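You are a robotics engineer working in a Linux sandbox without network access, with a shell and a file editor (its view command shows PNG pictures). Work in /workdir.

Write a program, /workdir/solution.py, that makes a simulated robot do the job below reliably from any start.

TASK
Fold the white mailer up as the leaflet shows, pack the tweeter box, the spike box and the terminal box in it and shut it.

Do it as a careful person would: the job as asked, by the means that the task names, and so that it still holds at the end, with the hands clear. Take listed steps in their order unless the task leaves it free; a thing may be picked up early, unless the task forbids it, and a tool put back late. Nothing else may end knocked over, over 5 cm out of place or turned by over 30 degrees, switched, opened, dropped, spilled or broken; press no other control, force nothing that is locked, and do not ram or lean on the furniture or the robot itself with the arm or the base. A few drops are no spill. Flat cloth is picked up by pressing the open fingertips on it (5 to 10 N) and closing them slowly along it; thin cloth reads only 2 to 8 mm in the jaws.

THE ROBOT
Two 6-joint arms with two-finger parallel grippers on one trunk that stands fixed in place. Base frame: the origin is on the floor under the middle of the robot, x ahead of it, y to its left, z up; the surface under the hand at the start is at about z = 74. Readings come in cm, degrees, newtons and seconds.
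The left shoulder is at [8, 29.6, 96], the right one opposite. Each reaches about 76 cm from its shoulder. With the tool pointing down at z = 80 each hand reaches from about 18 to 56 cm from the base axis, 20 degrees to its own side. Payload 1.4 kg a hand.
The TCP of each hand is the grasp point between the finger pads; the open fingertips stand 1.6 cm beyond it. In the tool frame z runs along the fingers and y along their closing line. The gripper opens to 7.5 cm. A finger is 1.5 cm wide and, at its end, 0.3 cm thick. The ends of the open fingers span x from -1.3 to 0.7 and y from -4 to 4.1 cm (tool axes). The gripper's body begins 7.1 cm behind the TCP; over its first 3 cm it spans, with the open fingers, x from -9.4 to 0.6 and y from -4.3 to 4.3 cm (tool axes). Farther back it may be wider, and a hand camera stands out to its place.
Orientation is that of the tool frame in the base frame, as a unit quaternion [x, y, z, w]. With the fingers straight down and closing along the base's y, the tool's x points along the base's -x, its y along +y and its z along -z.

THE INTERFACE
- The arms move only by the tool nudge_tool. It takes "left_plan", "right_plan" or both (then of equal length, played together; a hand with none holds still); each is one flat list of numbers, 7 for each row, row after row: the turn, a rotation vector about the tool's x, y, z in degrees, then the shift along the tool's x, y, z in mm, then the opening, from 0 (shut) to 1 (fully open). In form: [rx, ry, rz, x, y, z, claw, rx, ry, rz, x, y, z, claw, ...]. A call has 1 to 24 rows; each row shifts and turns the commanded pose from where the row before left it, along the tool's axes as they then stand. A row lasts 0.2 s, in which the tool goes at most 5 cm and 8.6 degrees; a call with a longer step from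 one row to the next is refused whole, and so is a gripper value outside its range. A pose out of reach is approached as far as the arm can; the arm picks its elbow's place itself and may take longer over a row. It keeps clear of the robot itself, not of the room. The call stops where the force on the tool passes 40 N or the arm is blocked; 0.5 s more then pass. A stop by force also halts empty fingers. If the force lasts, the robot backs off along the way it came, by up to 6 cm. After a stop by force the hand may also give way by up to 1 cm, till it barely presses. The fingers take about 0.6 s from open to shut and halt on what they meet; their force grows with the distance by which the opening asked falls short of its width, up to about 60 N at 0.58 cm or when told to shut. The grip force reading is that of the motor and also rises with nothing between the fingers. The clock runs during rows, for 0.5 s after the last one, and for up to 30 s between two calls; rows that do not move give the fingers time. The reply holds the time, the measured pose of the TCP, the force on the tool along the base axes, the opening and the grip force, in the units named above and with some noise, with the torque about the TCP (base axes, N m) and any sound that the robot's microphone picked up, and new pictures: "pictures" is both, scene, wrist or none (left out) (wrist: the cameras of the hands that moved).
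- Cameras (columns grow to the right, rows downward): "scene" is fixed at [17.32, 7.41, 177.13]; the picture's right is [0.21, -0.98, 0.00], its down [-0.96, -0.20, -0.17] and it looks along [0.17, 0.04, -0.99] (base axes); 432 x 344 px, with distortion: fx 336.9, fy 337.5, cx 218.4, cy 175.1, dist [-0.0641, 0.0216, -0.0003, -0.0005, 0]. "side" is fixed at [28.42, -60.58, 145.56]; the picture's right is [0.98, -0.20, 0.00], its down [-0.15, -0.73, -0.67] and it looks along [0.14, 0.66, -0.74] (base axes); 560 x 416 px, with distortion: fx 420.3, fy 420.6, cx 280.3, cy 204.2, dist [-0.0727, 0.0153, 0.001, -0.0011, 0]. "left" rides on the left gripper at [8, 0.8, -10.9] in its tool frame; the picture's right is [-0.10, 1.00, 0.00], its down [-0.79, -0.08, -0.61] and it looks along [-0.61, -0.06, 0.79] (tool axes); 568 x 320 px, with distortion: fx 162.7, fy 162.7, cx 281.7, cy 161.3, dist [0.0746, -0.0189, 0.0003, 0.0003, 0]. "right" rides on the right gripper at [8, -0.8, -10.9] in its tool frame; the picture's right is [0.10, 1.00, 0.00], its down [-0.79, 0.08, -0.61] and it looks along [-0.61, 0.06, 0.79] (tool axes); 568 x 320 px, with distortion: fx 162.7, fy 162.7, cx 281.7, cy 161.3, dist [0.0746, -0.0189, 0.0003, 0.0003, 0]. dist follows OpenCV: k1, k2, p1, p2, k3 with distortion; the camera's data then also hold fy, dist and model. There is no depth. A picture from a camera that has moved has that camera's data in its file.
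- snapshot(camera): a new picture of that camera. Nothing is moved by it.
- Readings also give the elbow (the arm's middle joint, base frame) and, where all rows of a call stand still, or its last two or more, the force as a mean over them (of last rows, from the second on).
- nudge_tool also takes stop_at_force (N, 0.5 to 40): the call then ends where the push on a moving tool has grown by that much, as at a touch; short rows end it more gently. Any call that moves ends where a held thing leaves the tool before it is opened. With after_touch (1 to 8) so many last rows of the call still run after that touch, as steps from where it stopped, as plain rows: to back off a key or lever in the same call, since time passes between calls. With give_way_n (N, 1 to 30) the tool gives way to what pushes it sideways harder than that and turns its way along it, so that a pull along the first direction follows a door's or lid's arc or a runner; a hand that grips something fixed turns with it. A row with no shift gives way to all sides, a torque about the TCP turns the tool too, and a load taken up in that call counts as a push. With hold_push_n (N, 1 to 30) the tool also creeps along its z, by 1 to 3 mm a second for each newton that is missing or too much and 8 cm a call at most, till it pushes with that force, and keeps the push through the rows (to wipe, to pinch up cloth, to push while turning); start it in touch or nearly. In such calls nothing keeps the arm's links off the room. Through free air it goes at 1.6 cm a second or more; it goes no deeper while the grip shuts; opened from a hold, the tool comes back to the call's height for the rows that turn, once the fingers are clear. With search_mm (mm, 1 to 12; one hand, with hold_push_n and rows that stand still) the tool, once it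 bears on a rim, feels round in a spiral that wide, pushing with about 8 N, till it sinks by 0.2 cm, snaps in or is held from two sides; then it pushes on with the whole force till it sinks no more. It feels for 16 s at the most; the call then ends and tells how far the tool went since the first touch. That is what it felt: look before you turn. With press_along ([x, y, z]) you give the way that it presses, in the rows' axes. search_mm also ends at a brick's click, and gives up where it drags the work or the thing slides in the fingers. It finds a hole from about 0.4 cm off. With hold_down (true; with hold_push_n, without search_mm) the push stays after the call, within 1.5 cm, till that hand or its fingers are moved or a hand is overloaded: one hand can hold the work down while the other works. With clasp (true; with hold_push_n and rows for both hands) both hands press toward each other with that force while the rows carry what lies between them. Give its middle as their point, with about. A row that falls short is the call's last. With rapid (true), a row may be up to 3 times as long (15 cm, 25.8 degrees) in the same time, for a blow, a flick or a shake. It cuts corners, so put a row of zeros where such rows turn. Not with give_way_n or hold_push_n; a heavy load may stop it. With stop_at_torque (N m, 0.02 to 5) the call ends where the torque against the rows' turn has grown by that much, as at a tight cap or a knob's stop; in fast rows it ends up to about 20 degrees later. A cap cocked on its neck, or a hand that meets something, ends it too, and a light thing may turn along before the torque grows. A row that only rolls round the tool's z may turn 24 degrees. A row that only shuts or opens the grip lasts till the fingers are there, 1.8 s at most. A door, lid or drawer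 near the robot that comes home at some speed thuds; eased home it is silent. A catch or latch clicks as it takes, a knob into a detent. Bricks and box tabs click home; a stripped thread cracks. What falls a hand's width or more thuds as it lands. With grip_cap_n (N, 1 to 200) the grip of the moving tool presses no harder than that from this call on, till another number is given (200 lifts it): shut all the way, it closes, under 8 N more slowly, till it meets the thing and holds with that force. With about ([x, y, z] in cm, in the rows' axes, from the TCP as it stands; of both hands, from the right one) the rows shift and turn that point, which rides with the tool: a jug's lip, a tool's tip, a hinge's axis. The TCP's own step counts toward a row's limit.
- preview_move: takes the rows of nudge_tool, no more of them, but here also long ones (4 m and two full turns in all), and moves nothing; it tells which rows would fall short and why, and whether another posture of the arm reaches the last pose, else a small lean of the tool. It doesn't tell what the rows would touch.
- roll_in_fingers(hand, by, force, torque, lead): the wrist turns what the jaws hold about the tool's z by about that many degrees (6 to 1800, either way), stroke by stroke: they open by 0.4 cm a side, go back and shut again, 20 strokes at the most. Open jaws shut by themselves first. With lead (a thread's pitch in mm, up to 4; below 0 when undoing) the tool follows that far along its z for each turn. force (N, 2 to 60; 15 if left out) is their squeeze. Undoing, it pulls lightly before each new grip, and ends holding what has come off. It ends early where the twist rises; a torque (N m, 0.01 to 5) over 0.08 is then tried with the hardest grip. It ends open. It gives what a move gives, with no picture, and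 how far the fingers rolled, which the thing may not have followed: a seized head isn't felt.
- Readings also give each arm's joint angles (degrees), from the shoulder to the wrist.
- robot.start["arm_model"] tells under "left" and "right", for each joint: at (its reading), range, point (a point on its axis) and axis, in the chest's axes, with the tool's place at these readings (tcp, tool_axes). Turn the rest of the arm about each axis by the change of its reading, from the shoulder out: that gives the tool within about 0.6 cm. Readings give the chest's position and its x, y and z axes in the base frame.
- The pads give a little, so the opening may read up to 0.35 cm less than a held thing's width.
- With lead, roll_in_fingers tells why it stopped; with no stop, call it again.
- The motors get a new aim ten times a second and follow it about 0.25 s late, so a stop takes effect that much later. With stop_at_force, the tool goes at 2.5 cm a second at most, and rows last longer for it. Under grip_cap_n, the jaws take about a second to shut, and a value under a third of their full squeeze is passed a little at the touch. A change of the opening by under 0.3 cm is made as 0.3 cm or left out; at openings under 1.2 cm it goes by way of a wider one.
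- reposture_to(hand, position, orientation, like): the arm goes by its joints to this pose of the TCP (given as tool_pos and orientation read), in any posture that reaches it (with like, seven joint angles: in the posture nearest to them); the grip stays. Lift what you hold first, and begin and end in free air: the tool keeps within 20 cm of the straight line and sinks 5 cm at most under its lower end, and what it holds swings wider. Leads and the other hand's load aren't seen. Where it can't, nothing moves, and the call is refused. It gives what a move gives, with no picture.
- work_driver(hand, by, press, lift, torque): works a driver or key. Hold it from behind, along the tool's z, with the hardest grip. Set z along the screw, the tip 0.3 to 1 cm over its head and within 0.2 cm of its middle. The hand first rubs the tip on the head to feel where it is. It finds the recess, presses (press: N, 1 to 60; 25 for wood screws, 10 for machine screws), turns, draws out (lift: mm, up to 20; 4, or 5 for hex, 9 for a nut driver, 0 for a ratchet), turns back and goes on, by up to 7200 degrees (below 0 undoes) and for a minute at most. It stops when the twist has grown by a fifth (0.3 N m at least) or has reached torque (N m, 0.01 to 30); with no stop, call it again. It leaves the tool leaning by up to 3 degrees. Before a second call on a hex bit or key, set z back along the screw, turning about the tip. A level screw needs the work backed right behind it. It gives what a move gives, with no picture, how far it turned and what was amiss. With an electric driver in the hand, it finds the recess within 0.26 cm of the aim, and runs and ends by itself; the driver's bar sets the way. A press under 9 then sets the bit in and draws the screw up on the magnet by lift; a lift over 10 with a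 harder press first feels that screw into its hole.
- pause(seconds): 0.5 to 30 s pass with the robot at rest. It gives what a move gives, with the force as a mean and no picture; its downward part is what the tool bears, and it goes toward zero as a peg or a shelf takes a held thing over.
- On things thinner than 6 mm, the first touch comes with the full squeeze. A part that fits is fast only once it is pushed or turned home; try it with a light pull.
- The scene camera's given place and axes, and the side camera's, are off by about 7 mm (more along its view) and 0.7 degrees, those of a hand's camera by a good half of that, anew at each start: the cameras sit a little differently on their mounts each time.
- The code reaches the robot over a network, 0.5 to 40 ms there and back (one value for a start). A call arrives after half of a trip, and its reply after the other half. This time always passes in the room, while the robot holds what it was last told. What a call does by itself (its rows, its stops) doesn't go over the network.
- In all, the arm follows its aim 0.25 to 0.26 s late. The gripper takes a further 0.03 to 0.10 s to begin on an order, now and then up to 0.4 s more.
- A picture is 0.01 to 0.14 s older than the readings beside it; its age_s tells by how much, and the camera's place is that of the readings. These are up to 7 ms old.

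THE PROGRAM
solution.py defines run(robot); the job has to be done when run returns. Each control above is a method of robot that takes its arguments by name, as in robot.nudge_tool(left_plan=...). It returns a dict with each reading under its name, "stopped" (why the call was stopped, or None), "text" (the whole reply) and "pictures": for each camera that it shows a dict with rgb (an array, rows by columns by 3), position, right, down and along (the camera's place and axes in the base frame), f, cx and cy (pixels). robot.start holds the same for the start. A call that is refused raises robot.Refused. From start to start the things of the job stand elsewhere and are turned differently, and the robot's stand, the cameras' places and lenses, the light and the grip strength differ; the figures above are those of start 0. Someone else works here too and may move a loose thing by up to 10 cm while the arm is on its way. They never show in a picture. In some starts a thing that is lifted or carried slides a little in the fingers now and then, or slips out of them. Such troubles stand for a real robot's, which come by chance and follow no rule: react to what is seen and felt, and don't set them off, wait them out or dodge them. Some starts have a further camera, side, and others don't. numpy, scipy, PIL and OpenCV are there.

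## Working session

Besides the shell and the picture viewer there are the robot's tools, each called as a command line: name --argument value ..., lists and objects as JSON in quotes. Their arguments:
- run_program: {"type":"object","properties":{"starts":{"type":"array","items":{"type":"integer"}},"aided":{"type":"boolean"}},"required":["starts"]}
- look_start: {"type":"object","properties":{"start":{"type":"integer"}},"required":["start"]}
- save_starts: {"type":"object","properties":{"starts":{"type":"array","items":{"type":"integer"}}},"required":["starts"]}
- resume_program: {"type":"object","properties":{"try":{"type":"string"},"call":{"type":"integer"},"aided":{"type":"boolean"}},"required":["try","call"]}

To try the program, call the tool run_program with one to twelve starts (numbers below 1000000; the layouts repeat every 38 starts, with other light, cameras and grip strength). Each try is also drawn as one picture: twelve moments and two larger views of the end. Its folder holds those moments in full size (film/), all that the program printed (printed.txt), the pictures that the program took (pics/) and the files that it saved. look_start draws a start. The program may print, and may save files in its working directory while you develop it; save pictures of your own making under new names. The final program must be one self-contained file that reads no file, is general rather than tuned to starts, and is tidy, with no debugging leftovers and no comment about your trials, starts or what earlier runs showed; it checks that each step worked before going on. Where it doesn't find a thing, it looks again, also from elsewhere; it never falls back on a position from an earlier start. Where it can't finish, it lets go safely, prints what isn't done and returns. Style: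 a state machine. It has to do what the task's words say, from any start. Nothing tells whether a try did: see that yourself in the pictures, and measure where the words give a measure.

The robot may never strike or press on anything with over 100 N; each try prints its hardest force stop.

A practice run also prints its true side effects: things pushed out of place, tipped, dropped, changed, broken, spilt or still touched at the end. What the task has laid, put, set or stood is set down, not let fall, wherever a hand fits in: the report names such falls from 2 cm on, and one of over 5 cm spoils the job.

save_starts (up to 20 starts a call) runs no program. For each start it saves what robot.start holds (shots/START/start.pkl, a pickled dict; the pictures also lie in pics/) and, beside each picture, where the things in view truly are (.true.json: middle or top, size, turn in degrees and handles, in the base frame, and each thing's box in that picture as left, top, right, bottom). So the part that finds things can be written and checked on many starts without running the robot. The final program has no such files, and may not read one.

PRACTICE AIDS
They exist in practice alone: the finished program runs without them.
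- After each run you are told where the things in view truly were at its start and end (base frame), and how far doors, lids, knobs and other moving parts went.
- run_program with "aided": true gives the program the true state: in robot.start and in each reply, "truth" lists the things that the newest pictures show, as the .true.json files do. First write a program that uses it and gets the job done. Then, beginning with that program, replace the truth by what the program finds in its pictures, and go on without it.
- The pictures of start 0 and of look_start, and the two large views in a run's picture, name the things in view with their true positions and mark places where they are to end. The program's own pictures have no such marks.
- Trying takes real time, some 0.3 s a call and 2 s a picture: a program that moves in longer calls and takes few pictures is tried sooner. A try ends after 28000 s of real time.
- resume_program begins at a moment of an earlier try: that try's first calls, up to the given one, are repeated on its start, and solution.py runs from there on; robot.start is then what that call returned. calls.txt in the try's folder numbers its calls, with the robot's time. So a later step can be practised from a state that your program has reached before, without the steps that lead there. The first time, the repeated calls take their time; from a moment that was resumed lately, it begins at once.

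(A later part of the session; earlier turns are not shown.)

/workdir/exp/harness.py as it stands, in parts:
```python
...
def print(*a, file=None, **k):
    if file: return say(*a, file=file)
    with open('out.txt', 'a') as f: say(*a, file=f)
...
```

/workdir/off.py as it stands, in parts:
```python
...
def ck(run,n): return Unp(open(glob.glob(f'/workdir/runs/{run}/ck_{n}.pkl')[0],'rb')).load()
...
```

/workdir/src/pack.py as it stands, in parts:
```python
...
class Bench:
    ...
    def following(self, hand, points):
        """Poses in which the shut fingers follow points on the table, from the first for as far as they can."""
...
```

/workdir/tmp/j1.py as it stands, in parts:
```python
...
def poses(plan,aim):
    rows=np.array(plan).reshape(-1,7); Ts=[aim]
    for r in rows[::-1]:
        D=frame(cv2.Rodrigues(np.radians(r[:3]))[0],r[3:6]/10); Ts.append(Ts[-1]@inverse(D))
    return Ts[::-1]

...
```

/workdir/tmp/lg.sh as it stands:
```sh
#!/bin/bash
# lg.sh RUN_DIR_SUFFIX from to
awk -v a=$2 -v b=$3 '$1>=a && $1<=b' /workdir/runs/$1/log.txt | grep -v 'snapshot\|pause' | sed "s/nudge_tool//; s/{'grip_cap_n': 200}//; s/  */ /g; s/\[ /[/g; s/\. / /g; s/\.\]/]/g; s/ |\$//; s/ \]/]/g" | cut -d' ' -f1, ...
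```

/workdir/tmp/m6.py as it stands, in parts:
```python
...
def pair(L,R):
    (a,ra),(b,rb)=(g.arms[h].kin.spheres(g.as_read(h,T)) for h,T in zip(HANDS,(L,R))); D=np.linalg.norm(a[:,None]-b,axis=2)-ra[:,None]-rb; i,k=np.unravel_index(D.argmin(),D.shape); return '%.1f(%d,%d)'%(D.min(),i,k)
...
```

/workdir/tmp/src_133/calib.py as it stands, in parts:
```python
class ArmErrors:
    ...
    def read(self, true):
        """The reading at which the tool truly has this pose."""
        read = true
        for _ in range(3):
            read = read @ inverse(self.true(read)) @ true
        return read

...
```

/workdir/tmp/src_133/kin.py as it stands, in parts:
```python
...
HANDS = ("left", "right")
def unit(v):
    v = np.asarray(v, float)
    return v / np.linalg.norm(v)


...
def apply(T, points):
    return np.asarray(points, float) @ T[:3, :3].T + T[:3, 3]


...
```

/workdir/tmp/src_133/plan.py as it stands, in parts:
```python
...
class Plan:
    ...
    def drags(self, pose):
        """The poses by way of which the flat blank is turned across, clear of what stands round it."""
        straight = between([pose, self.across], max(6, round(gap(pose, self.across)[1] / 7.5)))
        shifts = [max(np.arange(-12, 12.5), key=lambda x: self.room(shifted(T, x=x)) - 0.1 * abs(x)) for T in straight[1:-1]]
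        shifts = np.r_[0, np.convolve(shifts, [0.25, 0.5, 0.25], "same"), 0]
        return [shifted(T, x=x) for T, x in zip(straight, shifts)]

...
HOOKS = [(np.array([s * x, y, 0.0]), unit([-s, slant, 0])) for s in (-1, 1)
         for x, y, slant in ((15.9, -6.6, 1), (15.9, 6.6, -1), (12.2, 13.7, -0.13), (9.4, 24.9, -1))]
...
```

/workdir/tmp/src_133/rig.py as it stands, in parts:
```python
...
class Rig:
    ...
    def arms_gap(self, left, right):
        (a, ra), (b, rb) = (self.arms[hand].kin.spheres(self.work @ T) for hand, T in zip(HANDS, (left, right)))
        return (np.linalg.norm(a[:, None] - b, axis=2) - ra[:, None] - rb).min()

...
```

```bash
cd /workdir; cat src/rig.py; cat off.py; cat tmp/b91.py tmp/b87.py; cat exp/harness.py
```

```text
JAWS = 7.5
TIP = 1.6
OUT_OF_REACH = "the way is out of reach"


class Trouble(Exception):
    """A step that did not work."""


def tip_at(point, R, corner=(0.0, 0.0)):
    """Tool pose that puts a point of the fingers' end (x, y in the tool) at a place."""
    return frame(R, np.asarray(point, float) - R @ [corner[0], corner[1], TIP])


def standing(point, R):
    """Tool pose in which the shut fingers stand on a level surface at a place."""
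    return tip_at(point, R, (0.6 if R[2, 0] < -0.02 else -0.8 if R[2, 0] > 0.02 else 0.0,
                             -0.3 * np.clip(R[2, 1] / 0.02, -1, 1)))


def shifted(T, x=0.0, y=0.0, z=0.0):
    return frame(T[:3, :3], T[:3, 3] + [x, y, z])


def leaning(toward, degrees):
    """Direction of fingers that point down and, by so many degrees, toward a level direction."""
    return unit(toward) * math.sin(math.radians(degrees)) - Z * math.cos(math.radians(degrees))


def row_from(A, B, claw):
    D = inverse(A) @ B
    return [float(v) for v in (*np.degrees(rotvec(D[:3, :3])), *(10 * D[:3, 3]), claw)]


class Arm:
    FRICTION = np.array([0.22, 0.55, 0.33, 0.25, 0.3, 0.25])

    def __init__(self, name, start, chest):
        self.name = name
        self.kin = Kinematics(start["arm_model"][name], chest)
        self.errors = ArmErrors(self.kin)
        self.note(start)
        self.start_anew(False)
        self.claw = min(1.0, self.opening / JAWS)

    def start_anew(self, lost):
        """Takes the reading for the commanded pose; a lost arm knows that pose only roughly."""
        self.aim, self.command, self.lead, self.lost = self.reading, self.reading, np.zeros(6), lost

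    def leading(self, T):
        """The command for a next aim, with each joint led by what its friction holds it back; and that lead."""
        q = self.kin.solve(T)[0]
        lead = np.clip(self.lead + 3 * (q - self.kin.solve(self.aim)[0]), -self.FRICTION, self.FRICTION)
        return self.kin.forward(q + lead) @ inverse(self.kin.forward(q)) @ T, lead

    def note(self, reply):
        if self.name + "_tool_pos" in reply:
            self.reading = frame(Rot.from_quat(reply[self.name + "_orientation"]).as_matrix(), reply[self.name + "_tool_pos"])
            self.force = np.array(reply[self.name + "_force"], float)
            self.opening, self.joints = reply[self.name + "_opening"], reply[self.name + "_joint angles"]

    def margin(self, T):
        return self.kin.solve(T)[1]

    def body_clearance(self, T):
        """How far hand and wrist keep from the robot's plate and from the arm's own foot."""
        centres, radii = (a[:self.kin.HAND + 6] for a in self.kin.spheres(T))
        foot = self.kin.points[0]
        plate = np.maximum(centres[:, 0] - foot[0] - 10.0, centres[:, 2] - foot[2] + 5.0)
        return (np.minimum(plate, np.linalg.norm((centres - foot)[:, :2], axis=1) - 7.0) - radii).min()

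    def outward(self, point):
        """The level direction from the arm's foot to a place."""
        return unit((np.asarray(point, float) - self.kin.points[0]) * [1, 1, 0])


class Rig:
    """Moves the arms. Poses are true ones, given in the frame `self.work`; a number in a way sets the opening (cm)."""
    ROWS = 24

    def __init__(self, robot):
        self.robot = robot
        chest = frame(np.array(robot.start["chest axes"], float).T, robot.start["chest position"])
        self.arms = {hand: Arm(hand, robot.start, chest) for hand in HANDS}
        self.work, self.clicks = np.eye(4), 0

    def call(self, control, **arguments):
        reply = getattr(self.robot, control)(**arguments)
        for arm in self.arms.values():
            arm.note(reply)
        self.clicks += "click" in reply["text"]
        return reply

    def pose(self, hand):
        arm = self.arms[hand]
        return inverse(self.work) @ arm.errors.true(arm.reading)

    def aim(self, hand):
        arm = self.arms[hand]
        return inverse(self.work) @ arm.errors.true(arm.aim)

    def tip(self, hand):
        return apply(self.pose(hand), [0, 0, TIP])

    def lag(self, hand):
        """How far the soft arm stays behind its aim."""
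        return self.aim(hand)[:3, 3] - self.pose(hand)[:3, 3]

    def force(self, hand):
        return self.work[:3, :3].T @ self.arms[hand].force

    def as_read(self, hand, T):
        return self.arms[hand].errors.read(self.work @ T)

    def pushing(self, hand, T, force, corner=(0.0, 0.0)):
        """The aim that makes the fingers' end, or another point of the tool, push with a force (N) at T."""
        T = self.work @ T
        aim = self.arms[hand].kin.loaded(T, self.work[:3, :3] @ force, apply(T, [*corner, TIP][:3]))
        return inverse(self.work) @ aim

    def arms_gap(self, left, right):
        (a, ra), (b, rb) = (self.arms[hand].kin.spheres(self.work @ T) for hand, T in zip(HANDS, (left, right)))
        return (np.linalg.norm(a[:, None] - b, axis=2) - ra[:, None] - rb).min()

    def rows(self, hand, way, step, swing):
        """Cuts a way into rows of aim and claw. A pair of pose and opening changes both together."""
        arm = self.arms[hand]
        T, claw, out = arm.aim, arm.claw, []
        for item in way if isinstance(way, list) else [way]:
            goal, opening = item if isinstance(item, tuple) else (item, None) if np.ndim(item) else (None, item)
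            T1 = T if goal is None else arm.kin.eased(self.as_read(hand, goal))
            claw1 = claw if opening is None else min(1.0, max(0.0, opening / JAWS))
            distance, angle = gap(T, T1)
            n = max(1, math.ceil(distance / step), math.ceil(angle / swing))
            late = goal is not None
            out += [(blend(T, T1, k / n), claw + (claw1 - claw) * (k - late) / n) for k in range(1, n + 1)]
            T, claw = T1, claw1
        return out if out[-1][1] == claw else out + [(T, claw)]

    def send(self, plans, options):
        """One call with as many of the rows as fit in; gives why it ended early, if it did, and how many rows are done."""
        arms, numbers, stages = [self.arms[hand] for hand in plans], {hand: [] for hand in plans}, []
        for k, goals in enumerate(zip(*plans.values())):
            commands = [arm.leading(T) for arm, (T, _) in zip(arms, goals)]
            gaps = [gap(arm.command, C) for arm, (C, _) in zip(arms, commands)]
            n = max(max(1, math.ceil(distance / 4.95), math.ceil(angle / 8.55)) for distance, angle in gaps)
            if stages and len(stages) + n > self.ROWS:
                break
            for left in range(n, 0, -1):
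                for arm, (T, claw), (C, lead) in zip(arms, goals, commands):
                    command = blend(arm.command, C, 1 / left)
                    numbers[arm.name] += row_from(arm.command, command, claw)
                    arm.aim, arm.command, arm.lead, arm.claw = blend(arm.aim, T, 1 / left), command, lead, claw
                stages.append((k, [(arm.aim, arm.command, arm.lead, arm.claw) for arm in arms]))
        reply = self.call("nudge_tool", **{hand + "_plan": plan for hand, plan in numbers.items()}, **options)
        last = re.search(r"(?:stopped in|as the arm can:) row (\d+)", reply["text"])
        k, states = stages[int(last.group(1)) - 1 if last else -1]
        for arm, state in zip(arms, states):
            arm.aim, arm.command, arm.lead, arm.claw = state
            arm.lost |= "hold_push_n" in options
        if reply["stopped"]:
            for arm in self.arms.values():
                arm.start_anew(True)
            return reply["stopped"].split(";")[0], k
        short = re.findall(r"(left|right) hand out of reach.*short by ([\d.]+) cm and ([\d.]+)", reply["text"])
        for hand, distance, angle in short:
            self.arms[hand].lost = True
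            if float(distance) > 0.8 or float(angle) > 2.5:
                self.arms[hand].start_anew(True)
        return short and OUT_OF_REACH, k + 1

    def play(self, plans, patience=4, **options):
        """Plays rows. Past a few that fall short, where card slides out of the fingers, or after one jolt, it goes on."""
        count, shortfalls = max(len(plan) for plan in plans.values()), 0
        plans = {hand: plan + plan[-1:] * (count - len(plan)) for hand, plan in plans.items()}
        resting = {hand: (arm.aim, arm.claw) for hand, arm in self.arms.items() if hand not in plans}
        while count:
            why, done = self.send(plans, options)
            count -= done
            plans = {hand: plan[done:] for hand, plan in plans.items()}
            if why == OUT_OF_REACH:
                shortfalls += 1
            elif why:
                patience -= 1 if "held thing left" in why else 3
                plans.update({hand: [row] * count for hand, row in resting.items()})
            if patience < 0 or shortfalls > 5:
                raise Trouble(why)

    def move(self, ways, step=3.0, swing=7.0, **options):
        self.play({hand: self.rows(hand, way, step, swing) for hand, way in ways.items()}, **options)

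    def swing_rows(self, hand, goals, opening):
        """Rows through free air that go evenly in the joints from pose to pose."""
        arm = self.arms[hand]
        T, fine = arm.aim, []
        for goal in goals:
            T1 = arm.kin.eased(self.as_read(hand, goal))
            q0, q1 = arm.kin.solve(T)[0], arm.kin.solve(T1)[0]
            rest0, rest1 = inverse(arm.kin.forward(q0)) @ T, inverse(arm.kin.forward(q1)) @ T1
            n = max(2, math.ceil(np.abs(q1 - q0).max() / 1.5))
            for k in range(1, n + 1):
                P = arm.kin.forward(q0 + (q1 - q0) * k / n) @ blend(rest0, rest1, k / n)
                P[2, 3] = max(P[2, 3], T[2, 3] + (T1[2, 3] - T[2, 3]) * k / n - 0.5)
                fine.append(P)
            T = T1
        poses, last = [], arm.aim
        for P, following in zip(fine, fine[1:]):
            distance, angle = gap(last, following)
            if distance > 4.2 or angle > 7.6:
                poses.append(P)
                last = P
        claw = arm.claw if opening is None else min(1.0, opening / JAWS)
        return [(P, claw) for P in poses + [T]]

    def reachable(self, hand, goals):
        """Asks the robot whether the open hand could travel by way of these poses."""
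        if self.arms[hand].claw < 1:
            self.move({hand: [JAWS] * 3})
        poses = [T for T, _ in self.swing_rows(hand, goals, None)]
        poses = [self.arms[hand].command] + poses[::-math.ceil(len(poses) / self.ROWS)][::-1]
        plan = [number for A, B in zip(poses, poses[1:]) for number in row_from(A, B, 1.0)]
        return "fall short" not in self.call("preview_move", **{hand + "_plan": plan})["text"]

    def travel(self, goals, opening=None):
        """Takes the hands through free air by way of the given poses."""
        arms = [self.arms[hand] for hand in goals]
        for arm in (arm for arm in arms if arm.lost):
            arm.start_anew(True)
        self.play({hand: self.swing_rows(hand, way if isinstance(way, list) else [way], opening) for hand, way in goals.items()}, 0)
        for arm in (arm for arm in arms if arm.lost):
            with suppress(self.robot.Refused):
                arm.lost = bool(self.call("reposture_to", hand=arm.name, position=arm.command[:3, 3].tolist(), like=arm.joints,
                                          orientation=Rot.from_matrix(arm.command[:3, :3]).as_quat().tolist())["stopped"])

    def settle(self, hand, T, tries=2, within=0.1, axes=(1, 1, 1)):
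        """Makes up for what the soft arm falls short of a place."""
        for _ in range(tries):
            miss = (T[:3, 3] - self.pose(hand)[:3, 3]) * axes
            if np.linalg.norm(miss) < within:
                break
            self.move({hand: shifted(self.aim(hand), *np.clip(miss, -2.5, 2.5))})
"""offline helpers"""
import sys,time,pickle,glob,os; sys.path[:0]=['/workdir']
import tl
for f in 'kin calib mailer view outline track rig eyes table goods fold lid plan pack job'.split():
    if os.path.exists(f'/workdir/src/{f}.py'): exec(compile(open(f'/workdir/src/{f}.py').read(),f'src/{f}.py','exec'))
np.set_printoptions(precision=2,suppress=True,linewidth=170)
def unpack(d):
    v=View.__new__(View); v.__dict__.update(d); v.rgb=v.rgb.astype(np.float32)+4; v.wood=np.array([.37,.03]); return v
def setup(st):
    class R: start=tl.start(st)
    g=Rig(R); return g,Eyes(g)
def survey(st,run='078'):
    g,e=setup(st); V=[e.place(unpack(d)) for d in pickle.load(open(f'/workdir/runs/{run}_start{st}/views.pkl','rb'))]
    F=[v for v in V if v.camera not in HANDS]; H=[v for v in V if v.camera in HANDS]
    c=f'/workdir/tmp/cal_{run}_{st}.pkl'
    if os.path.exists(c):
        x,e.fixed,B=pickle.load(open(c,'rb'))
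        for h in HANDS: g.arms[h].errors.x=x[h]
        for v in V: e.place(v)
    else:
        B=search_blank(F,(15,65),(-30,35),np.arange(0,360,4)); B=fit_mailer(F[:1],B,{},{},(8,4,3))[0]
        B=e.calibrate(H,F,B); pickle.dump(({h:g.arms[h].errors.x for h in HANDS},e.fixed,B),open(c,'wb'))
    x,y,a=tl.flatpose(tl.truth(st)); M=level(x,y,np.degrees(a))
    return g,e,F,H,B,B@inverse(M)
class Unp(pickle.Unpickler):
    def persistent_load(s,i): return None if i=='robot' else globals().get(i) or globals()[i.replace('Dev','')]
def ck(run,n): return Unp(open(glob.glob(f'/workdir/runs/{run}/ck_{n}.pkl')[0],'rb')).load()
def look(run,n=None):
    d=pickle.load(open(run if n is None else f'/workdir/runs/{run}/look_{n:03d}.pkl','rb'))
    d['views']=[unpack_png(v) for v in d['views']]; return d
def unpack_png(d):
    v=View.__new__(View); v.__dict__.update(d); v.rgb=cv2.imdecode(v.rgb,1).astype(np.float32)+4; return v
exec(open('/workdir/off.py').read())
job=ck('145_start91',202); job.rig.work=np.eye(4)
b=job.bench(); poses=job.plan.drags(job.pose)
W=squeezing(b,poses)
print([ (round(T[0,3]),round(T[1,3]),round(yaw_of(T))) for T in poses])
for h,(way,f) in W.items():
    print(h,apply(inverse(poses[0]),apply(way[1],[0,0,TIP])))
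    print('  ',[tuple(apply(T,[0,0,TIP])[:2].round().astype(int).tolist()) for T in way])
    print('  ',[round(job.rig.arms[h].margin(T)) for T in way])
    print('  ',[round(np.degrees(np.arccos(-T[2,2]))) for T in way])
exec(open('/workdir/off.py').read())
import json
def picview(job,run,name,opening=7.5):
    j=json.load(open(f'/workdir/runs/{run}/pics/{name}.json')); j['rgb']=cv2.imread(f'/workdir/runs/{run}/pics/{name}.png')[...,::-1]
    v=View(j); v.camera=name.split('_')[1]
    v0=View(json.load(open(f'/workdir/runs/{run}/pics/000_{v.camera}.json'))|{'rgb':j['rgb']})
    r0=ck(run,0).rig.arms[v.camera].reading
    reading=v.given@inverse(v0.given)@r0
    v.arms={v.camera:(reading,opening)}
    return job.eyes.place(v)
if __name__=='__main__':
    job=ck('142_start87',421)
    ims=[]
    for n in ('465_right','491_right'):
        v=picview(job,'142_start87',n); print(v.wood)
        name='spike box'; known=job.boxes[name]; print(known[:3,3])
        around = known[:3, 3] + grid(np.arange(-12, 12.1, 0.75), np.arange(-12, 12.1, 0.75), 0)
        fr=placed(job.pose,job.folds)
        print(spot_box([v],fr,name,around), find_box([v],fr,name,around))
        ims.append(np.hstack([box_colour(v,v.rgb,name),v.unlike_wood(v.rgb)])*255)
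        for p in ((300,30),(350,120),(280,67),(222,80),(260,100)): print(p,v.rgb[p[1],p[0]],np.array(v.tint(v.rgb[p[1],p[0]]+8)))
    cv2.imwrite('/workdir/tmp/a.png',np.vstack(ims))


import pickle, os, sys, time, io, glob, traceback
np.set_printoptions(precision=2, suppress=True, linewidth=170)
import builtins
say = builtins.print
def print(*a, file=None, **k):
    if file: return say(*a, file=file)
    with open('out.txt', 'a') as f: say(*a, file=f)
SHORT = lambda n: n[13:].replace(' wall top', ' top').replace('lid wing', 'wing').replace(' wall', '').replace(' flap', '')
TINY = lambda n: n.replace('left ', 'L').replace('right ', 'R').replace(' ear', 'E').replace('front', 'f').replace('back', 'b') if ' ' in n else n
def truth_pose(T):
    A = [(0, 0)]; B = [T['']['centre'][:2]]
    for n in ('front', 'back', 'left outer', 'right outer'):
        if n in T: A.append(PANELS[n][1]); B.append(T[n]['pivot'][:2])
    A = np.array(A, float); B = np.array(B); a = A - A.mean(0); c = B - B.mean(0)
    th = np.degrees(np.arctan2((a[:, 0] * c[:, 1] - a[:, 1] * c[:, 0]).sum(), (a * c).sum())) if len(A) > 2 else T['']['yaw']
    R = turn(Z, th); return frame(R, np.r_[B.mean(0) - R[:2, :2] @ A.mean(0), 74])
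def true_now(job, *cams):
    job.rig.truth = {}
    for c in cams or ('scene',): job.rig.call('snapshot', camera=c)
    T = {SHORT(n): t for n, t in job.rig.truth.items() if n.startswith('white mailer')}
    return job.G @ truth_pose(T), {n: t['now'] for n, t in T.items() if 'now' in t}
def xyz(T): return '(%.1f %.1f %.0f)' % (T[0, 3], T[1, 3], yaw_of(T))
class DevRig(Rig):
    n = 0; t = 0
    def call(s, control, **a):
        r = Rig.call(s, control, **a); s.n += control != 'preview_move' or COUNT_PREVIEWS; s.t = r.get('time_s', s.t)
        if control == 'snapshot':
            s.pics = getattr(s, 'pics', 0) + 1
            for t in r.get('truth') or (): s.truth[t['name']] = t
        if control == 'nudge_tool':
            for l in r['text'].split('\n'):
                if not re.match(r"(time_s|stops so|chest|(left|right)(_| joints allow))", l) or "click" in l: print('  >>%d' % s.n, re.sub(r'approached as far as the arm can|\(1 is at the shoulder\)|\(the readings are.*|; the commanded.*|stopped in |the force on the tool passed its limit at | hand\b|heard: ', '', l)[:130])
        if control == 'preview_move': return r
        with open('log.txt', 'a') as f:
            print(s.n, '%.1f' % s.t, control, {k: v for k, v in a.items() if not k.endswith('_plan')} or '', *('%s tip %s z %s aim %s F %s g %.1f |' % (h[0], s.tip(h).round(1), np.degrees(np.arcsin(s.pose(h)[:2, 2])).round(0), apply(s.aim(h), [0, 0, TIP]).round(1), s.force(h).round(0), s.arms[h].opening) for h in HANDS if h + '_plan' in a), s.watch() if WATCH and control == 'nudge_tool' else '', file=f)
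        return r
    def watch(s):
        T = {}
        for c in WATCH_CAMS:
            s.n += 1
            for t in s.robot.snapshot(camera=c).get('truth') or ():
                if t['name'].startswith('white mailer'): T[SHORT(t['name'])] = t
        o = ' '.join('%s=%.0f' % (TINY(n), T[n]['now']) if n in T else '?' for n in WATCH)
        if 'lid' in T and 'tuck' in T and s.arms['right'].opening > 2:
            c = apply(lid_frames(T['lid']['now'])['lid'], [0, 24.66, 0])[1:]; Mi = inverse(s.G @ truth_pose(T)) @ s.work if '' in T else np.eye(4)
            f, b = sorted((apply(Mi @ s.pose('right'), [0.3, k * s.arms['right'].opening / 2, TIP])[1:] for k in (-1, 1)), key=lambda p: p[0])
            o += ' a%.1f b%.1f d%.1f' % (np.linalg.norm(f - c), np.linalg.norm(b - c), np.linalg.norm(f - LID_HINGE))
        if '' in T:
            M = inverse(s.work) @ s.G @ truth_pose(T)
            if gap(M, np.eye(4))[0] > .25 or gap(M, np.eye(4))[1] > 1: o += ' M' + xyz(M)
            if T['']['centre'][2] > 74.4: o += ' up%.1f' % (T['']['centre'][2] - 74.15)
        return o
class Pickler(pickle.Pickler):
    def persistent_id(s, o):
        if o is s.robot: return 'robot'
        if isinstance(o, type) and globals().get(o.__name__) is o and o.__module__ == Job.__module__: return o.__name__
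class Unpickler(pickle.Unpickler):
    def persistent_load(s, i): return s.robot if i == 'robot' else globals()[i]
def packed_view(v): return {**v.__dict__, 'rgb': cv2.imencode('.png', (v.rgb - 4).astype(np.uint8))[1]}
class DevJob(Job):
    TRIES = 5; G = None; looks = 0; shown = {}
    def __init__(s, robot):
        Job.__init__(s, robot); s.rig.__class__ = DevRig; s.rig.truth = {}
        if HIDE_SIDE and int(robot.start['left_tool_pos'][0] * 100) % 2: s.eyes.fixed.pop('side', None)
    def enter(s, name, args):
        for A in s.rig.arms.values(): A.errors.views = []
        with open('ck_%d.pkl' % s.rig.n, 'wb') as f: p = Pickler(f); p.robot = s.rig.robot; p.dump(s)
        s.state = name
        print('#%d %s %s' % (s.rig.n, name, ' '.join(a.split()[0] for a in args if isinstance(a, str))), args[1][0] + ' ' + xyz(args[1][2] @ inverse(args[1][1])) if name == 'park' else '', flush=True)
        if name in STOP_AT or s.rig.n > LAST_CALL: raise GiveUp('stop')
        Job.enter(s, name, args)
    def survey(s):
        Job.survey(s); t = s.plan.table; print('   table', t.front, t.right, t.left, xyz(s.plan.across), xyz(s.pose), list(s.eyes.fixed))
    def look(s):
        s.rig.truth = {}; old = dict(s.boxes); was = set(s.packed); Job.look(s); o = ''
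        for n in GOODS:
            t = s.rig.truth.get(n)
            if t and s.G is not None:
                P = s.G @ level(*t['centre'][:2], t['yaw'])
                if n in s.packed:
                    if n not in was: o += ' %s in %s z%.1f' % (n[:2], xyz(inverse(s.pose) @ P), t['centre'][2] - 74)
                elif n not in s.boxes or gap(P, s.boxes[n])[0] > 1: o += ' %s MISSEEN %s true %s' % (n[:2], xyz(s.boxes[n]) if n in s.boxes else None, xyz(P))
            if n in s.boxes and (n not in old or gap(old[n], s.boxes[n])[0] > 1.2): o += ' %s now %s' % (n[:2], xyz(s.boxes[n]))
        o += ''.join(' %s packed' % n[:2] for n in s.packed - was if n not in s.rig.truth)
        if o: print('  ', o)
    def glance(s, hand, held):
        s.rig.truth = {}; seen = []; look = s.eyes.look
        s.eyes.look = lambda *c: seen.extend(look(*c)) or seen
        lid, tuck = list(held.values())[12]; before = s.pose
        try: got = Job.glance(s, hand, held)
        finally: del s.eyes.look
        T = {SHORT(n): t for n, t in s.rig.truth.items() if n.startswith('white mailer')}; true = {n: t['now'] for n, t in T.items() if 'now' in t}
        M = s.G @ truth_pose(T) if '' in T else None
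        pickle.dump(dict(views=[packed_view(v) for v in seen], pose=before, folds=s.folds, loose=set(), expected={'lid': lid, 'tuck': tuck}, state='glance', M=M, true=true, hand=s.rig.pose('right'), opening=s.rig.arms['right'].opening), open('glance_%03d.pkl' % s.rig.n, 'wb'))
        edge = lambda l, t: apply(lid_frames(l, t)['tuck'], [0, 31.3, 0])[1]
        print('   G%s %.0f,%.0f(%.0f,%.0f)' % ('?' if len(got) == 2 else '', got['lid'], got['tuck'], lid, tuck) + ('/%.0f,%.0f' % (true['lid'], true['tuck']) if 'lid' in true and 'tuck' in true else '') + (' M' + xyz(inverse(before) @ M) if M is not None else ''))
        return got
    def follow_mailer(s, views, loose, wide):
        T = {SHORT(n): t for n, t in s.rig.truth.items() if n.startswith('white mailer')}; M = None
        true = {n: t['now'] for n, t in T.items() if 'now' in t}
        for n in [n for n in true if 'inner' in n]:
            if n[:-5] + 'top' in true: true[n] = (true[n] + true[n[:-5] + 'top']) / 2
            else: del true[n]
        if '' in T:
            M = truth_pose(T)
            if s.G is None: s.rig.G = s.G = s.pose @ inverse(M)
            M = s.G @ M
        if not wide: pickle.dump(dict(views=[packed_view(v) for v in views], pose=s.pose, folds=s.folds, loose=set(loose), expected=s.expected, state=s.state, M=M, true=true, locked=set(s.locked)), open('look_%03d.pkl' % s.rig.n, 'wb'))
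        before = s.pose
        if not Job.follow_mailer(s, views, loose, wide): print('  NOT SEEN', wide); return False
        new = {n: a for n, a in s.folds.items() if abs(a - s.shown.get(n, 0)) > 3.5}; s.shown = {**s.shown, **new}
        o = ' '.join('%s=%.0f' % (TINY(n), a) for n, a in new.items())
        if gap(before, s.pose)[0] > .5 or gap(before, s.pose)[1] > 1.5: o += ' moved ' + (xyz(inverse(before) @ s.pose) if gap(before, s.pose)[1] < 10 else 'to ' + xyz(s.pose))
        if M is not None:
            if gap(M, s.pose)[0] > .45 or gap(M, s.pose)[1] > 1.3: o += ' POSE ERR ' + xyz(inverse(M) @ s.pose)
            o += ''.join(' ERR %s %.0f/%.0f' % (TINY(n), s.folds[n], true[n]) for n in s.loose if n in true and abs(s.folds[n] - true[n]) > 9)
        if o: print('    ', o)
        return True
def run(robot):
    t0 = time.time()
    if RESUME:
        jobs = []
        for moment in RESUME if isinstance(RESUME, list) else [RESUME]:
            with open(glob.glob('/workdir/runs/%s/ck_%d.pkl' % moment)[0], 'rb') as f: u = Unpickler(f); u.robot = robot; jobs.append(u.load())
        job = min(jobs, key=lambda j: abs(j.rig.t - robot.start['time_s']) + np.abs(j.rig.arms['left'].reading[:3, 3] - robot.start['left_tool_pos']).sum())
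        job.tries = Counter(); job.rig.G = job.G
        for A in job.rig.arms.values():
            if not hasattr(A, 'lead'): A.command, A.lead, A.lost = A.aim, np.zeros(6), True
        if not hasattr(job, 'expected'):
            job.folds = {n: job.folds[n] for n in FOLDS}; job.expected = {}; job.packed = set(job.packed); job.clicked = set(); job.troubles = job.rig.clicks = 0
            job.loose = {n for n in FOLDS if abs(job.folds[n]) > 3 and not (n.split()[0] in job.locked and 'wing' not in n)}
        PREPARE(job)
    else: job = DevJob(robot)
    try: MAIN(job); print('DONE'); say('DONE')
    except GiveUp as e: print('GIVE UP', e); say('GIVE UP', e)
    print('t=%.0f real %.0f' % (job.rig.t, time.time() - t0))
HIDE_SIDE = False; WATCH = (); WATCH_CAMS = ('scene',); COUNT_PREVIEWS = True; RESUME = None; STOP_AT = (); LAST_CALL = 1200; PREPARE = lambda job: None; MAIN = lambda job: job.run()
```

```bash
cd /workdir; tmp/lg.sh 145_start91 202 216; grep -n ">>20[2-9]\|>>21" runs/145_start91/out.txt; python3 tmp/b91.py; ls runs/145_start91/film
```

```text
203 l [54.3 12.6 77.6] z [8 -3] aim [54.1 12.7 77.6] F [0 1 1] g 0.0 | r [27.2 -3.5 77.6] z [-3 -4] aim [27.1 -3.7 77.6] F [1 -0 0] g 0.0 | 
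204 l [50.8 11 73.8] z [4 -1] aim [45.9 10 71.7] F [7 2 8] g 0.0 | r [31.3 -0.4 74] z [-1 -2] aim [33.4 1.9 73.6] F [-3 -4 6] g 0.0 | 
205 {'hold_push_n': 3} l [46.5 17.7 74] z [-5 -2] aim [43.7 18.6 72.5] F [4 -1 6] g 0.0 | r [39.9 -3.5 73.9] z [-4 -1] aim [42.7 -1.5 73.2] F [-6 -4 4] g 0.0 | 
206 {'hold_push_n': 3} l [39.8 21.2 74] z [-0 -2] aim [36.7 21 73] F [5 2 3] g 0.0 | r [45.8 1.3 74] z [6 6] aim [48.4 5.1 72.9] F [-2 -4 4] g 0.0 | 
207 {'hold_push_n': 3} l [39.6 21.2 73.9] z [2 -1] aim [35.9 20.3 73] F [6 4 3] g 0.0 | r [46.2 1.7 74] z [8 6] aim [49.5 6.3 72.6] F [-2 -4 10] g 0.0 | 
208 l [37.8 21.9 73.9] z [5 0] aim [32.9 20.5 73] F [8 7 3] g 0.0 | r [46 2.1 71.8] z [2 2] aim [52.5 9.3 72.6] F [-4 -6 5] g 0.0 | 
209 l [37.2 23.4 80.9] z [5 1] aim [37.2 22.7 80.9] F [1 0 0] g 0.0 | r [49.1 4.6 78] z [12 14] aim [46.6 1.3 78.8] F [-1 -0 -2] g 0.0 | 
210 l [35.3 28.7 93.8] z [11 -1] aim [35.3 29 93.4] F [0 -0 -0] g 0.0 | r [35.4 -28.9 93.4] z [13 2] aim [35.3 -29 93.4] F [2 1 1] g 0.0 | 
211 reposture_to {'hand': 'left', 'position': [35.19997604389845, 29.144021783511683, 95.59302916734073], 'like': [1.8, 3.3, 0.0, 105.8, 59.3, 89.7, 2.0], 'orientation': [-0.0049593622263221435, 0.9949841068566193, -0.003296001439934347, 0.09985573695863327]} 
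212 reposture_to {'hand': 'right', 'position': [34.81284265672197, -29.41639994501181, 95.01495946665841], 'like': [0.5, 4.7, 0.0, 106.1, 58.9, 88.2, 0.7], 'orientation': [-0.0028893709998971387, 0.9977262088517477, -0.002154912091132117, 0.0673009662592103]} 
7:  >>208 right out of reach, : row 5 (row 5: the arm is stretched; short by 1.1 cm and 0.0 degrees)
[(33, 17, -149), (33, 16, -141), (33, 15, -134), (33, 14, -126), (32, 13, -119), (31, 12, -111), (31, 11, -104), (30, 10, -97), (30, 9, -89), (30, 8, -82), (30, 7, -74), (31, 6, -67), (32, 5, -59), (33, 4, -52), (35, 3, -45), (36, 2, -37), (36, 1, -30), (36, 0, -22), (37, -1, -15), (37, -2, -7), (37, -3, 0)]
left [-12.41  14.34   0.04]
   [(54, 13), (51, 11), (52, 13), (52, 14), (51, 16), (49, 18), (48, 19), (46, 20), (45, 21), (43, 22), (41, 23), (40, 23), (38, 23), (37, 23), (36, 23)]
   [12, 11, 11, 11, 13, 18, 23, 28, 35, 38, 42, 45, 47, 50, 51]
   [9, 4, 4, 3, 1, 2, 4, 6, 6, 6, 6, 6, 5, 5, 5]
right [12.81 14.29  0.08]
   [(27, -4), (30, -2), (32, -3), (34, -4), (36, -5), (38, -5), (39, -5), (40, -5), (42, -4), (44, -3), (46, -1), (47, 0), (49, 1), (50, 2), (52, 3)]
   [46, 40, 39, 37, 35, 33, 28, 24, 19, 13, 11, 12, 12, 13, 13]
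   [6, 6, 6, 6, 6, 6, 6, 5, 3, 0, 4, 8, 13, 17, 21]
00_0s.png
01_16s.png
02_36s.png
03_71s.png
04_90s.png
05_105s.png
06_128s.png
07_151s.png
08_184s.png
09_243s.png
10_276s.png
11_308s.png
```

```bash
cd /workdir; cat runs/145_start91/out.txt | cut -c1-200 | tail -30; echo; cat runs/145_start97/out.txt | cut -c1-200 | tail -45; ls runs/145_start97/pics | tail -30
```

```text
#0 survey  
   table 15.5 -34.5 72.5 (37.0 -3.0 0) (33.1 17.2 -148) ['scene']
#73 park spike right (31.0 -31.0 -2)
#138 park terminal right (60.0 -29.0 -179)
#177 park tweeter left (30.0 45.0 32)
#202 turn_blank  
  >>208 right out of reach, : row 5 (row 5: the arm is stretched; short by 1.1 cm and 0.0 degrees)
  NOT SEEN False
  NOT SEEN True
  NOT SEEN False
  NOT SEEN True
  NOT SEEN False
  NOT SEEN True
  NOT SEEN False
  NOT SEEN True
GIVE UP the mailer is not to be seen lying on the table
t=308 real 874

#0 survey  
   table 16.5 -34.5 73.5 (38.0 -3.0 0) (27.7 14.2 -122) ['scene', 'side']
#88 park spike right (34.0 -2.0 45)
#126 park spike right (61.0 -30.0 0)
park: the spike box has moved
    sp MISSEEN (31.4 -2.0 131) true (33.7 -2.2 45)
#156 park spike right (61.0 -30.0 0)
park: the spike box has moved
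    sp MISSEEN (30.3 -3.0 145) true (33.7 -2.2 45)
#186 park spike right (61.0 -30.0 0)
park: the spike box is not in the fingers
      moved (0.6 0.2 -0)
    sp now (33.4 -2.4 44)
#222 park spike right (61.0 -30.0 0)
park: the spike box has moved
    sp MISSEEN (31.4 -1.9 125) true (33.6 -2.2 41)
GIVE UP park failed again and again
t=240 real 594
186_side.json
186_side.png
187_left.json
187_left.png
188_right.json
188_right.png
210_right.json
210_right.png
213_right.json
213_right.png
225_scene.json
225_scene.png
226_side.json
226_side.png
227_left.json
227_left.png
228_right.json
228_right.png
249_right.json
249_right.png
251_right.json
251_right.png
257_scene.json
257_scene.png
258_side.json
258_side.png
259_left.json
259_left.png
260_right.json
260_right.png
```

```bash
cd /workdir; cat src/mailer.py | head -45; cat > tmp/tb.py <<'E'
import glob,re,numpy as np
for d in sorted(glob.glob('/workdir/runs/1[0-4]*_start*')):
    try: out=open(d+'/out.txt').read().split('\n'); log={int(l.split()[0]):l for l in open(d+'/log.txt') if l.split()[0].isdigit()}
    except: continue
    for k,l in enumerate(out):
        m=re.match(r'#(\d+) turn_blank',l)
        if m:
            n=int(m[1]); ds=[]
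            for c in range(n+1,n+12):
                if c in log and 'nudge' in log[c]:
                    t=re.findall(r'[lr] tip \[([^\]]*)\]',log[c])
                    if len(t)==2:
                        a,b=(np.array(x.split(),float) for x in t)
                        if max(a[2],b[2])<75: ds.append('%.0f/%.0f'%(np.linalg.norm(a-b),np.degrees(np.arctan2(*(a-b)[1::-1]))))
            nxt=[]
            for x in out[k+1:]:
                if x.startswith('#'): break
                nxt.append(x.strip()[:40])
            print(d[14:],n,' '.join(ds),'|',' ; '.join(nxt)[:90])
E
python3 tmp/tb.py | tail -75
```

```text
CARD = 0.3
SIDES = {"left": -1, "right": 1}
WALLS = {-1: "front", 1: "back"}


def blank_panels():
    """The flat blank, in cm about the middle of its base, y toward the lid: parent, hinge point, way out, outline."""
    def across(half, y0, y1):
        return [(-half, y0), (half, y0), (half, y1), (-half, y1)]

    tuck = [(8.7, 24.66), (8.7, 29.0), (8.45, 30.05), (7.5, 31.03), (6.4, 31.3)]
    panels = {
        "base": (None, None, None, across(10.33, -5.9, 5.9)),
        "front": ("base", (0, -5.9), -Y, across(9.99, -13.15, -5.9)),
        "back": ("base", (0, 5.9), Y, across(9.99, 5.9, 13.22)),
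        "lid": ("back", (0, 13.22), Y, across(9.22, 13.22, 24.66)),
        "tuck": ("lid", (0, 24.66), Y, tuck + [(-x, y) for x, y in tuck[::-1]]),
    }
    ear = [(9.99, 6.15), (15.35, 6.15), (15.35, 11.35), (12.8, 12.8), (9.99, 12.95)]
    right = {
        "front ear": ("front", (9.99, -9.6), [(x, -y) for x, y in ear[::-1]]),
        "back ear": ("back", (9.99, 9.6), ear),
        "outer": ("base", (10.33, 0), [(10.33, -6.02), (17.63, -6.02), (17.63, 6.02), (10.33, 6.02)]),
        "top": ("outer", (17.63, 0), [(17.63, -6.02), (18.31, -5.6), (18.31, 5.6), (17.63, 6.02)]),
        "inner": ("top", (18.31, 0), [(18.31, -5.6), (25.3, -5.3), (25.3, 5.3), (18.31, 5.6)]),
        "wing": ("lid", (9.22, 18.8), [(9.22, 13.5), (10.9, 13.96), (12.2, 14.6), (13.55, 15.8), (15.5, 18.3),
                                      (15.5, 21.7), (9.22, 23.95)]),
    }
    for side, s in SIDES.items():
        for name, (parent, (px, py), outline) in right.items():
            parent = f"{side} {parent}" if parent in right else parent
            panels[f"{side} {name}"] = (parent, (s * px, py), s * X, [(s * x, y) for x, y in outline[::s]])
    return panels


PANELS = blank_panels()
FOLDS = [name for name in PANELS if not name.endswith(("base", "top"))]
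OUTLINES = {name: np.array([(x, y, CARD / 2) for x, y in panel[3]]) for name, panel in PANELS.items()}
CORNERS = np.vstack(list(OUTLINES.values()))
HINGES = {name: [hinge((*point, CARD / 2), np.cross(out, Z), angle) - np.eye(4) for angle in (90, 180)]
          for name, (parent, point, out, _) in PANELS.items() if parent}


104_start64 129 40/107 40/126 40/130 40/131 | moved to (40.6 -2.1 1)
104_start66 176 40/39 39/39 40/78 40/129 40/129 40/130 | moved to (40.7 -2.5 2)
104_start67 138 40/68 40/113 40/130 40/131 | moved to (41.0 -2.9 3)
104_start69 139 33/75 32/106 31/140 31/147 32/144 29/173 29/173 | >>145 row 1 (left): the arm was blocked  ; >>146 right out of reach, : row 3 (row 3 ; >>14
104_start69 163 40/118 40/129 40/130 40/130 | moved to (40.8 -2.2 1)
125_start64 105 37/86 34/86 32/84 32/97 32/110 32/125 31/144 31/157 31/171 | >>119 left out of reach, : row 7 (row 7: ; moved to (39.9 -4.5 -1) ; DONE ; t=153 real 74 
126_start69 139 32/74 32/112 31/162 31/175 31/179 31/179 31/179 | >>145 right out of reach, : row 1 (row 1 ; >>146 right out of reach, : row 1 (row 1 ; >>14
127_start62 181 31/84 32/123 31/169 31/178 31/179 31/179 | >>187 right out of reach, : row 1 (row 1 ; >>188 right out of reach, : row 1 (row 1 ; >>18
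128_start69 139 37/75 35/75 33/75 32/83 | >>166 row 2 (left): the arm was blocked  ; >>168 left out of reach, : row 1 (row 1: ; >>17
129_start39 97 41/43 41/43 40/77 40/118 40/131 40/131 | moved to (40.3 -2.5 3)
129_start42 194 40/64 40/106 40/130 40/130 | moved to (36.4 -2.8 1)
129_start43 131 31/57 32/100 31/149 29/179 28/-179 | moved to (40.4 -5.0 -7)
129_start45 176 32/75 32/126 31/158 31/159 | moved to (35.8 -1.6 -19)
129_start45 194 40/111 40/129 40/130 | moved to (36.1 -2.4 1)
129_start47 190 40/89 40/128 40/130 40/130 | moved to (36.6 -2.2 1)
129_start54 181 41/70 40/54 40/53 40/53 | moved to (40.2 -2.3 2)
129_start65 143 31/80 31/119 31/172 31/178 32/178 31/179 | >>149 row 1 (left): the arm was blocked  ; moved to (38.6 -4.8 -10)
129_start65 164 40/120 40/130 40/130 | moved to (40.4 -2.2 1)
129_start70 137 31/46 30/91 27/120 25/179 25/-179 25/-177 | moved to (35.6 -0.7 -23)
129_start70 157 40/106 40/130 40/131 40/131 | moved to (40.7 -1.9 2)
129_start72 136 31/65 29/110 28/155 27/-179 26/-177 | moved to (39.5 -2.9 -12)
129_start72 155 39/118 40/129 39/130 | moved to (42.1 -2.4 0)
129_start73 192 32/81 31/134 31/163 31/164 | moved to (35.4 -2.0 -17)
129_start73 257 40/113 40/127 40/128 40/129 | moved to (36.0 -2.5 -1)
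129_start74 138 32/55 32/95 31/142 31/174 31/178 31/178 31/178 31/179 | >>144 left out of reach, : row 1 (row 1: ; >>145 left out of reach, : row 1 (row 1: ; >>14
129_start75 140 40/68 40/116 40/131 40/131 | moved to (41.0 -2.7 3)
133_start42 161 40/64 40/107 40/130 40/130 | moved to (36.3 -2.6 1)
133_start43 132 31/57 32/100 31/149 29/179 28/-179 | moved to (40.4 -4.9 -7)
133_start47 232 39/90 40/128 40/130 40/130 | moved to (36.6 -2.3 1)
133_start68 168 41/48 40/48 38/81 36/121 36/130 36/131 | moved to (40.0 0.6 -3)
133_start68 190 40/128 40/131 40/131 | moved (0.4 -3.3 5)
133_start71 148 39/18 39/57 40/103 40/131 40/131 | moved to (40.4 -2.0 1)
133_start73 192 32/81 31/134 31/164 31/165 | moved to (35.5 -2.2 -16)
133_start73 257 40/114 39/127 40/128 40/129 | moved to (35.9 -2.7 -0)
133_start76 140 40/73 40/111 40/130 40/130 | moved to (36.4 -2.9 2)
133_start77 97 41/43 40/43 38/80 37/113 36/130 36/131 | moved to (40.0 -0.2 -2)
133_start78 128 40/64 40/106 40/130 40/130 | moved to (36.4 -2.4 1)
133_start79 181 40/23 40/64 40/114 40/131 40/131 | >>182 right out of reach, : row 22 (row  ; moved to (40.8 -2.5 3)
133_start82 170 33/13 29/53 30/89 29/122 29/162 29/161 | moved to (38.9 3.4 -17)
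133_start82 191 40/114 40/130 40/130 | moved to (40.0 -2.3 0)
133_start83 175 31/76 31/125 31/159 31/159 | moved to (35.6 -1.7 -19)
133_start83 194 40/109 40/128 40/128 40/130 | moved to (36.6 -2.1 2)
142_start47 194 40/89 40/128 39/130 40/130 | moved to (36.5 -2.4 1)
142_start83 146 31/76 31/126 31/157 31/158 | moved to (35.5 -1.6 -19)
142_start83 165 40/109 40/129 40/129 40/130 | moved to (36.5 -2.3 1)
142_start84 179 31/71 31/122 31/168 31/167 | moved to (35.8 -1.4 -17)
142_start84 198 40/113 40/129 40/130 40/131 | moved to (37.2 -2.2 1)
142_start85 227 40/90 40/129 40/131 40/131 | moved to (36.8 -2.2 2)
142_start86 139 40/76 40/112 40/130 40/130 | moved to (40.5 -2.4 1)
142_start87 173 40/74 40/120 40/130 40/131 | moved to (36.6 -2.6 2)
142_start88 98 42/32 40/31 38/58 37/99 36/132 36/132 | >>102 row 24 (left): the arm was blocked ; moved to (40.9 1.8 -10)
142_start88 118 39/121 40/130 40/130 | moved (-0.3 -4.2 10)
142_start89 139 40/105 40/124 40/131 40/131 | moved to (38.6 -1.9 2)
142_start90 137 39/58 37/96 36/130 36/131 | moved to (40.5 0.5 -3)
142_start90 155 40/128 40/130 40/130 | moved (0.1 -2.7 4)
142_start91 202  | >>203 right out of reach, : row 15 (row  ; >>204 right out of reach, : row 1 (row 1 ; >>20
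142_start91 243  | >>244 right out of reach, : row 16 (row  ; >>245 right out of reach, : row 1 (row 1 ; >>24
142_start91 283  | >>284 right out of reach, : row 16 (row  ; >>285 right out of reach, : row 1 (row 1 ; >>28
142_start92 178 40/71 40/54 40/53 40/53 | moved to (40.1 -2.1 1)
142_start93 178 40/50 40/96 40/131 40/131 | moved to (39.3 -2.6 3)
145_start100 180 31/84 32/122 31/172 32/178 31/179 | >>186 left out of reach, : row 1 (row 1: ; moved to (38.8 -4.3 -9)
145_start100 200 40/122 40/129 40/130 | moved (1.3 2.3 9)
145_start101 98 32/79 31/116 30/163 29/178 29/180 | >>105 left out of reach, : row 6 (row 6: ; moved to (39.7 -4.8 -9)
145_start101 118 40/121 40/129 40/130 | moved (0.0 2.8 10)
145_start102 99 31/85 31/122 31/171 31/176 32/175 32/177 | >>105 row 1 (left): the arm was blocked  ; >>106 left out of reach, : row 2 (row 2: ; >>10
145_start102 120 39/112 40/130 40/130 40/131 | moved to (40.9 -2.1 2)
145_start103 140 31/79 31/119 31/171 31/178 32/178 31/179 31/180 | >>146 row 1 (left): the arm was blocked  ; >>147 left out of reach, : row 2 (row 2: ; >>14
145_start103 161 39/118 40/130 40/130 | moved to (40.9 -2.2 1)
145_start104 171 41/40 40/39 40/81 40/129 40/131 40/131 | moved to (40.2 -2.3 4)
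145_start91 202 23/30 22/73 21/107 21/109 22/112 | >>208 right out of reach, : row 5 (row 5 ; NOT SEEN False ; NOT SEEN True ; NOT SEEN False
145_start94 168 39/40 38/40 38/75 37/109 35/127 35/130 | >>169 right out of reach, : row 13 (row  ; moved to (38.5 -1.9 -4)
145_start95 169 39/58 39/58 40/87 40/122 40/131 40/131 | moved to (40.3 -1.9 1)
145_start96 100 40/33 39/33 40/75 40/122 40/131 40/131 | moved to (40.6 -2.0 2)
145_start98 98 40/45 40/89 40/131 40/131 | moved to (40.6 -2.5 3)
145_start99 209 39/93 40/73 40/55 40/53 | moved to (41.6 -2.8 2)
```

```bash
cd /workdir; cat > tmp/b91b.py <<'E'
exec(open('/workdir/off.py').read())
job=ck('145_start91',202); job.rig.work=np.eye(4)
bench=job.bench(); poses=job.plan.drags(job.pose)
def apart(pair):
    return pair[0][1, 3] > pair[1][1, 3] and bench.rig.arms_gap(*pair) > 2.2
def hooked(hand, seat, way_in):
    seats = [apply(T, seat) for T in poses]
    return max((bench.following(hand, [apply(poses[0], seat - run_up * way_in), *seats]) for run_up in (3.2, 1.8)), key=len)
ways = {(hand, k): hooked(hand, *hook) for hand in HANDS for k, hook in enumerate(HOOKS)}
for k,w in ways.items(): print(k,HOOKS[k[1]][0][:2],apply(poses[0],HOOKS[k[1]][0])[:2].round(),len(w))
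for i, j in np.ndindex(len(HOOKS), len(HOOKS)):
    line = HOOKS[j][0] - HOOKS[i][0]
    if i==j: continue
    opposed = min(unit(line) @ HOOKS[i][1], -unit(line) @ HOOKS[j][1])
    count = len(list(takewhile(apart, zip(ways["left", i], ways["right", j]))))
    if count>2 and opposed>0.3: print(i,j,HOOKS[i][0][:2],HOOKS[j][0][:2],'%.0f %.2f'%(np.linalg.norm(line),opposed),count)
print(job.boxes)
E
python3 tmp/b91b.py; ls -d runs/*_start53 runs/*_start15 runs/*_start91; sed -n 1,200p src/kin.py | grep -n "def eased" -A22
```

```text
('left', 0) [-15.9  -6.6] [43. 31.] 11
('left', 1) [-15.9   6.6] [50. 20.] 18
('left', 2) [-12.2  13.7] [51. 12.] 22
('left', 3) [-9.4 24.9] [54.  1.] 22
('left', 4) [15.9 -6.6] [16. 14.] 0
('left', 5) [15.9  6.6] [23.  3.] 0
('left', 6) [12.2 13.7] [30. -1.] 22
('left', 7) [ 9.4 24.9] [38. -9.] 22
('right', 0) [-15.9  -6.6] [43. 31.] 0
('right', 1) [-15.9   6.6] [50. 20.] 19
('right', 2) [-12.2  13.7] [51. 12.] 22
('right', 3) [-9.4 24.9] [54.  1.] 22
('right', 4) [15.9 -6.6] [16. 14.] 0
('right', 5) [15.9  6.6] [23.  3.] 0
('right', 6) [12.2 13.7] [30. -1.] 22
('right', 7) [ 9.4 24.9] [38. -9.] 22
0 3 [-15.9  -6.6] [-9.4 24.9] 32 0.55 10
0 6 [-15.9  -6.6] [12.2 13.7] 35 0.88 11
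0 7 [-15.9  -6.6] [ 9.4 24.9] 40 0.99 11
1 6 [-15.9   6.6] [12.2 13.7] 29 0.51 18
2 6 [-12.2  13.7] [12.2 13.7] 24 0.99 15
2 7 [-12.2  13.7] [ 9.4 24.9] 24 0.82 12
{'spike box': array([[  1.  ,   0.02,   0.  ,  30.5 ],
       [ -0.02,   1.  ,   0.  , -31.07],
       [  0.  ,   0.  ,   1.  ,  74.  ],
       [  0.  ,   0.  ,   0.  ,   1.  ]]), 'terminal box': array([[  1.  ,   0.  ,   0.  ,  59.85],
       [ -0.  ,   1.  ,   0.  , -29.  ],
       [  0.  ,   0.  ,   1.  ,  74.  ],
       [  0.  ,   0.  ,   0.  ,   1.  ]]), 'tweeter box': array([[ 0.5 ,  0.87,  0.  , 29.65],
       [-0.87,  0.5 ,  0.  , 44.85],
       [ 0.  ,  0.  ,  1.  , 74.  ],
       [ 0.  ,  0.  ,  0.  ,  1.  ]])}
runs/103_start15
runs/142_start91
runs/145_start91
136:    def eased(self, T, margin=3.0):
137-        """The pose turned about its point by as little as keeps the wrist's joints off their limits."""
138-        place, x = T[:3, 3] + T[:3, 2], T[:3, 0]
139-        for _ in range(8):
140-            q = self.solve(T)[0]
141-            held = np.r_[q[:3], np.clip(q, self.range[:, 0] + margin, self.range[:, 1] - margin)[3:]]
142-            if np.abs(held - q).max() < 0.3:
143-                break
144-            R = (self.forward(held) @ inverse(self.forward(q)) @ T)[:3, :3]
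145-            R = aimed(R[:, 2], x) if held[5] == q[5] else R
146-            T, x = frame(R, place - R[:, 2]), R[:, 0]
147-        return T
148-
149-    def solve(self, T):
150-        """Joint angles for a tool pose and their least margin to a limit (degrees; below 0 out of reach)."""
151-        wrist = apply(T, self.wrist_in_tool)
152-        d = wrist - self.points[0]
153-        heading = math.atan2(d[1], d[0])
154-        out = np.array([math.cos(heading), math.sin(heading), 0.0])
155-        side = np.array([-out[1], out[0], 0.0])
156-        z = T[:3, 2]
157-        slope = math.atan2(z[2], z @ out)
158-        if slope > math.pi / 2:ls: cannot access 'runs/*_start53': No such file or directory
```

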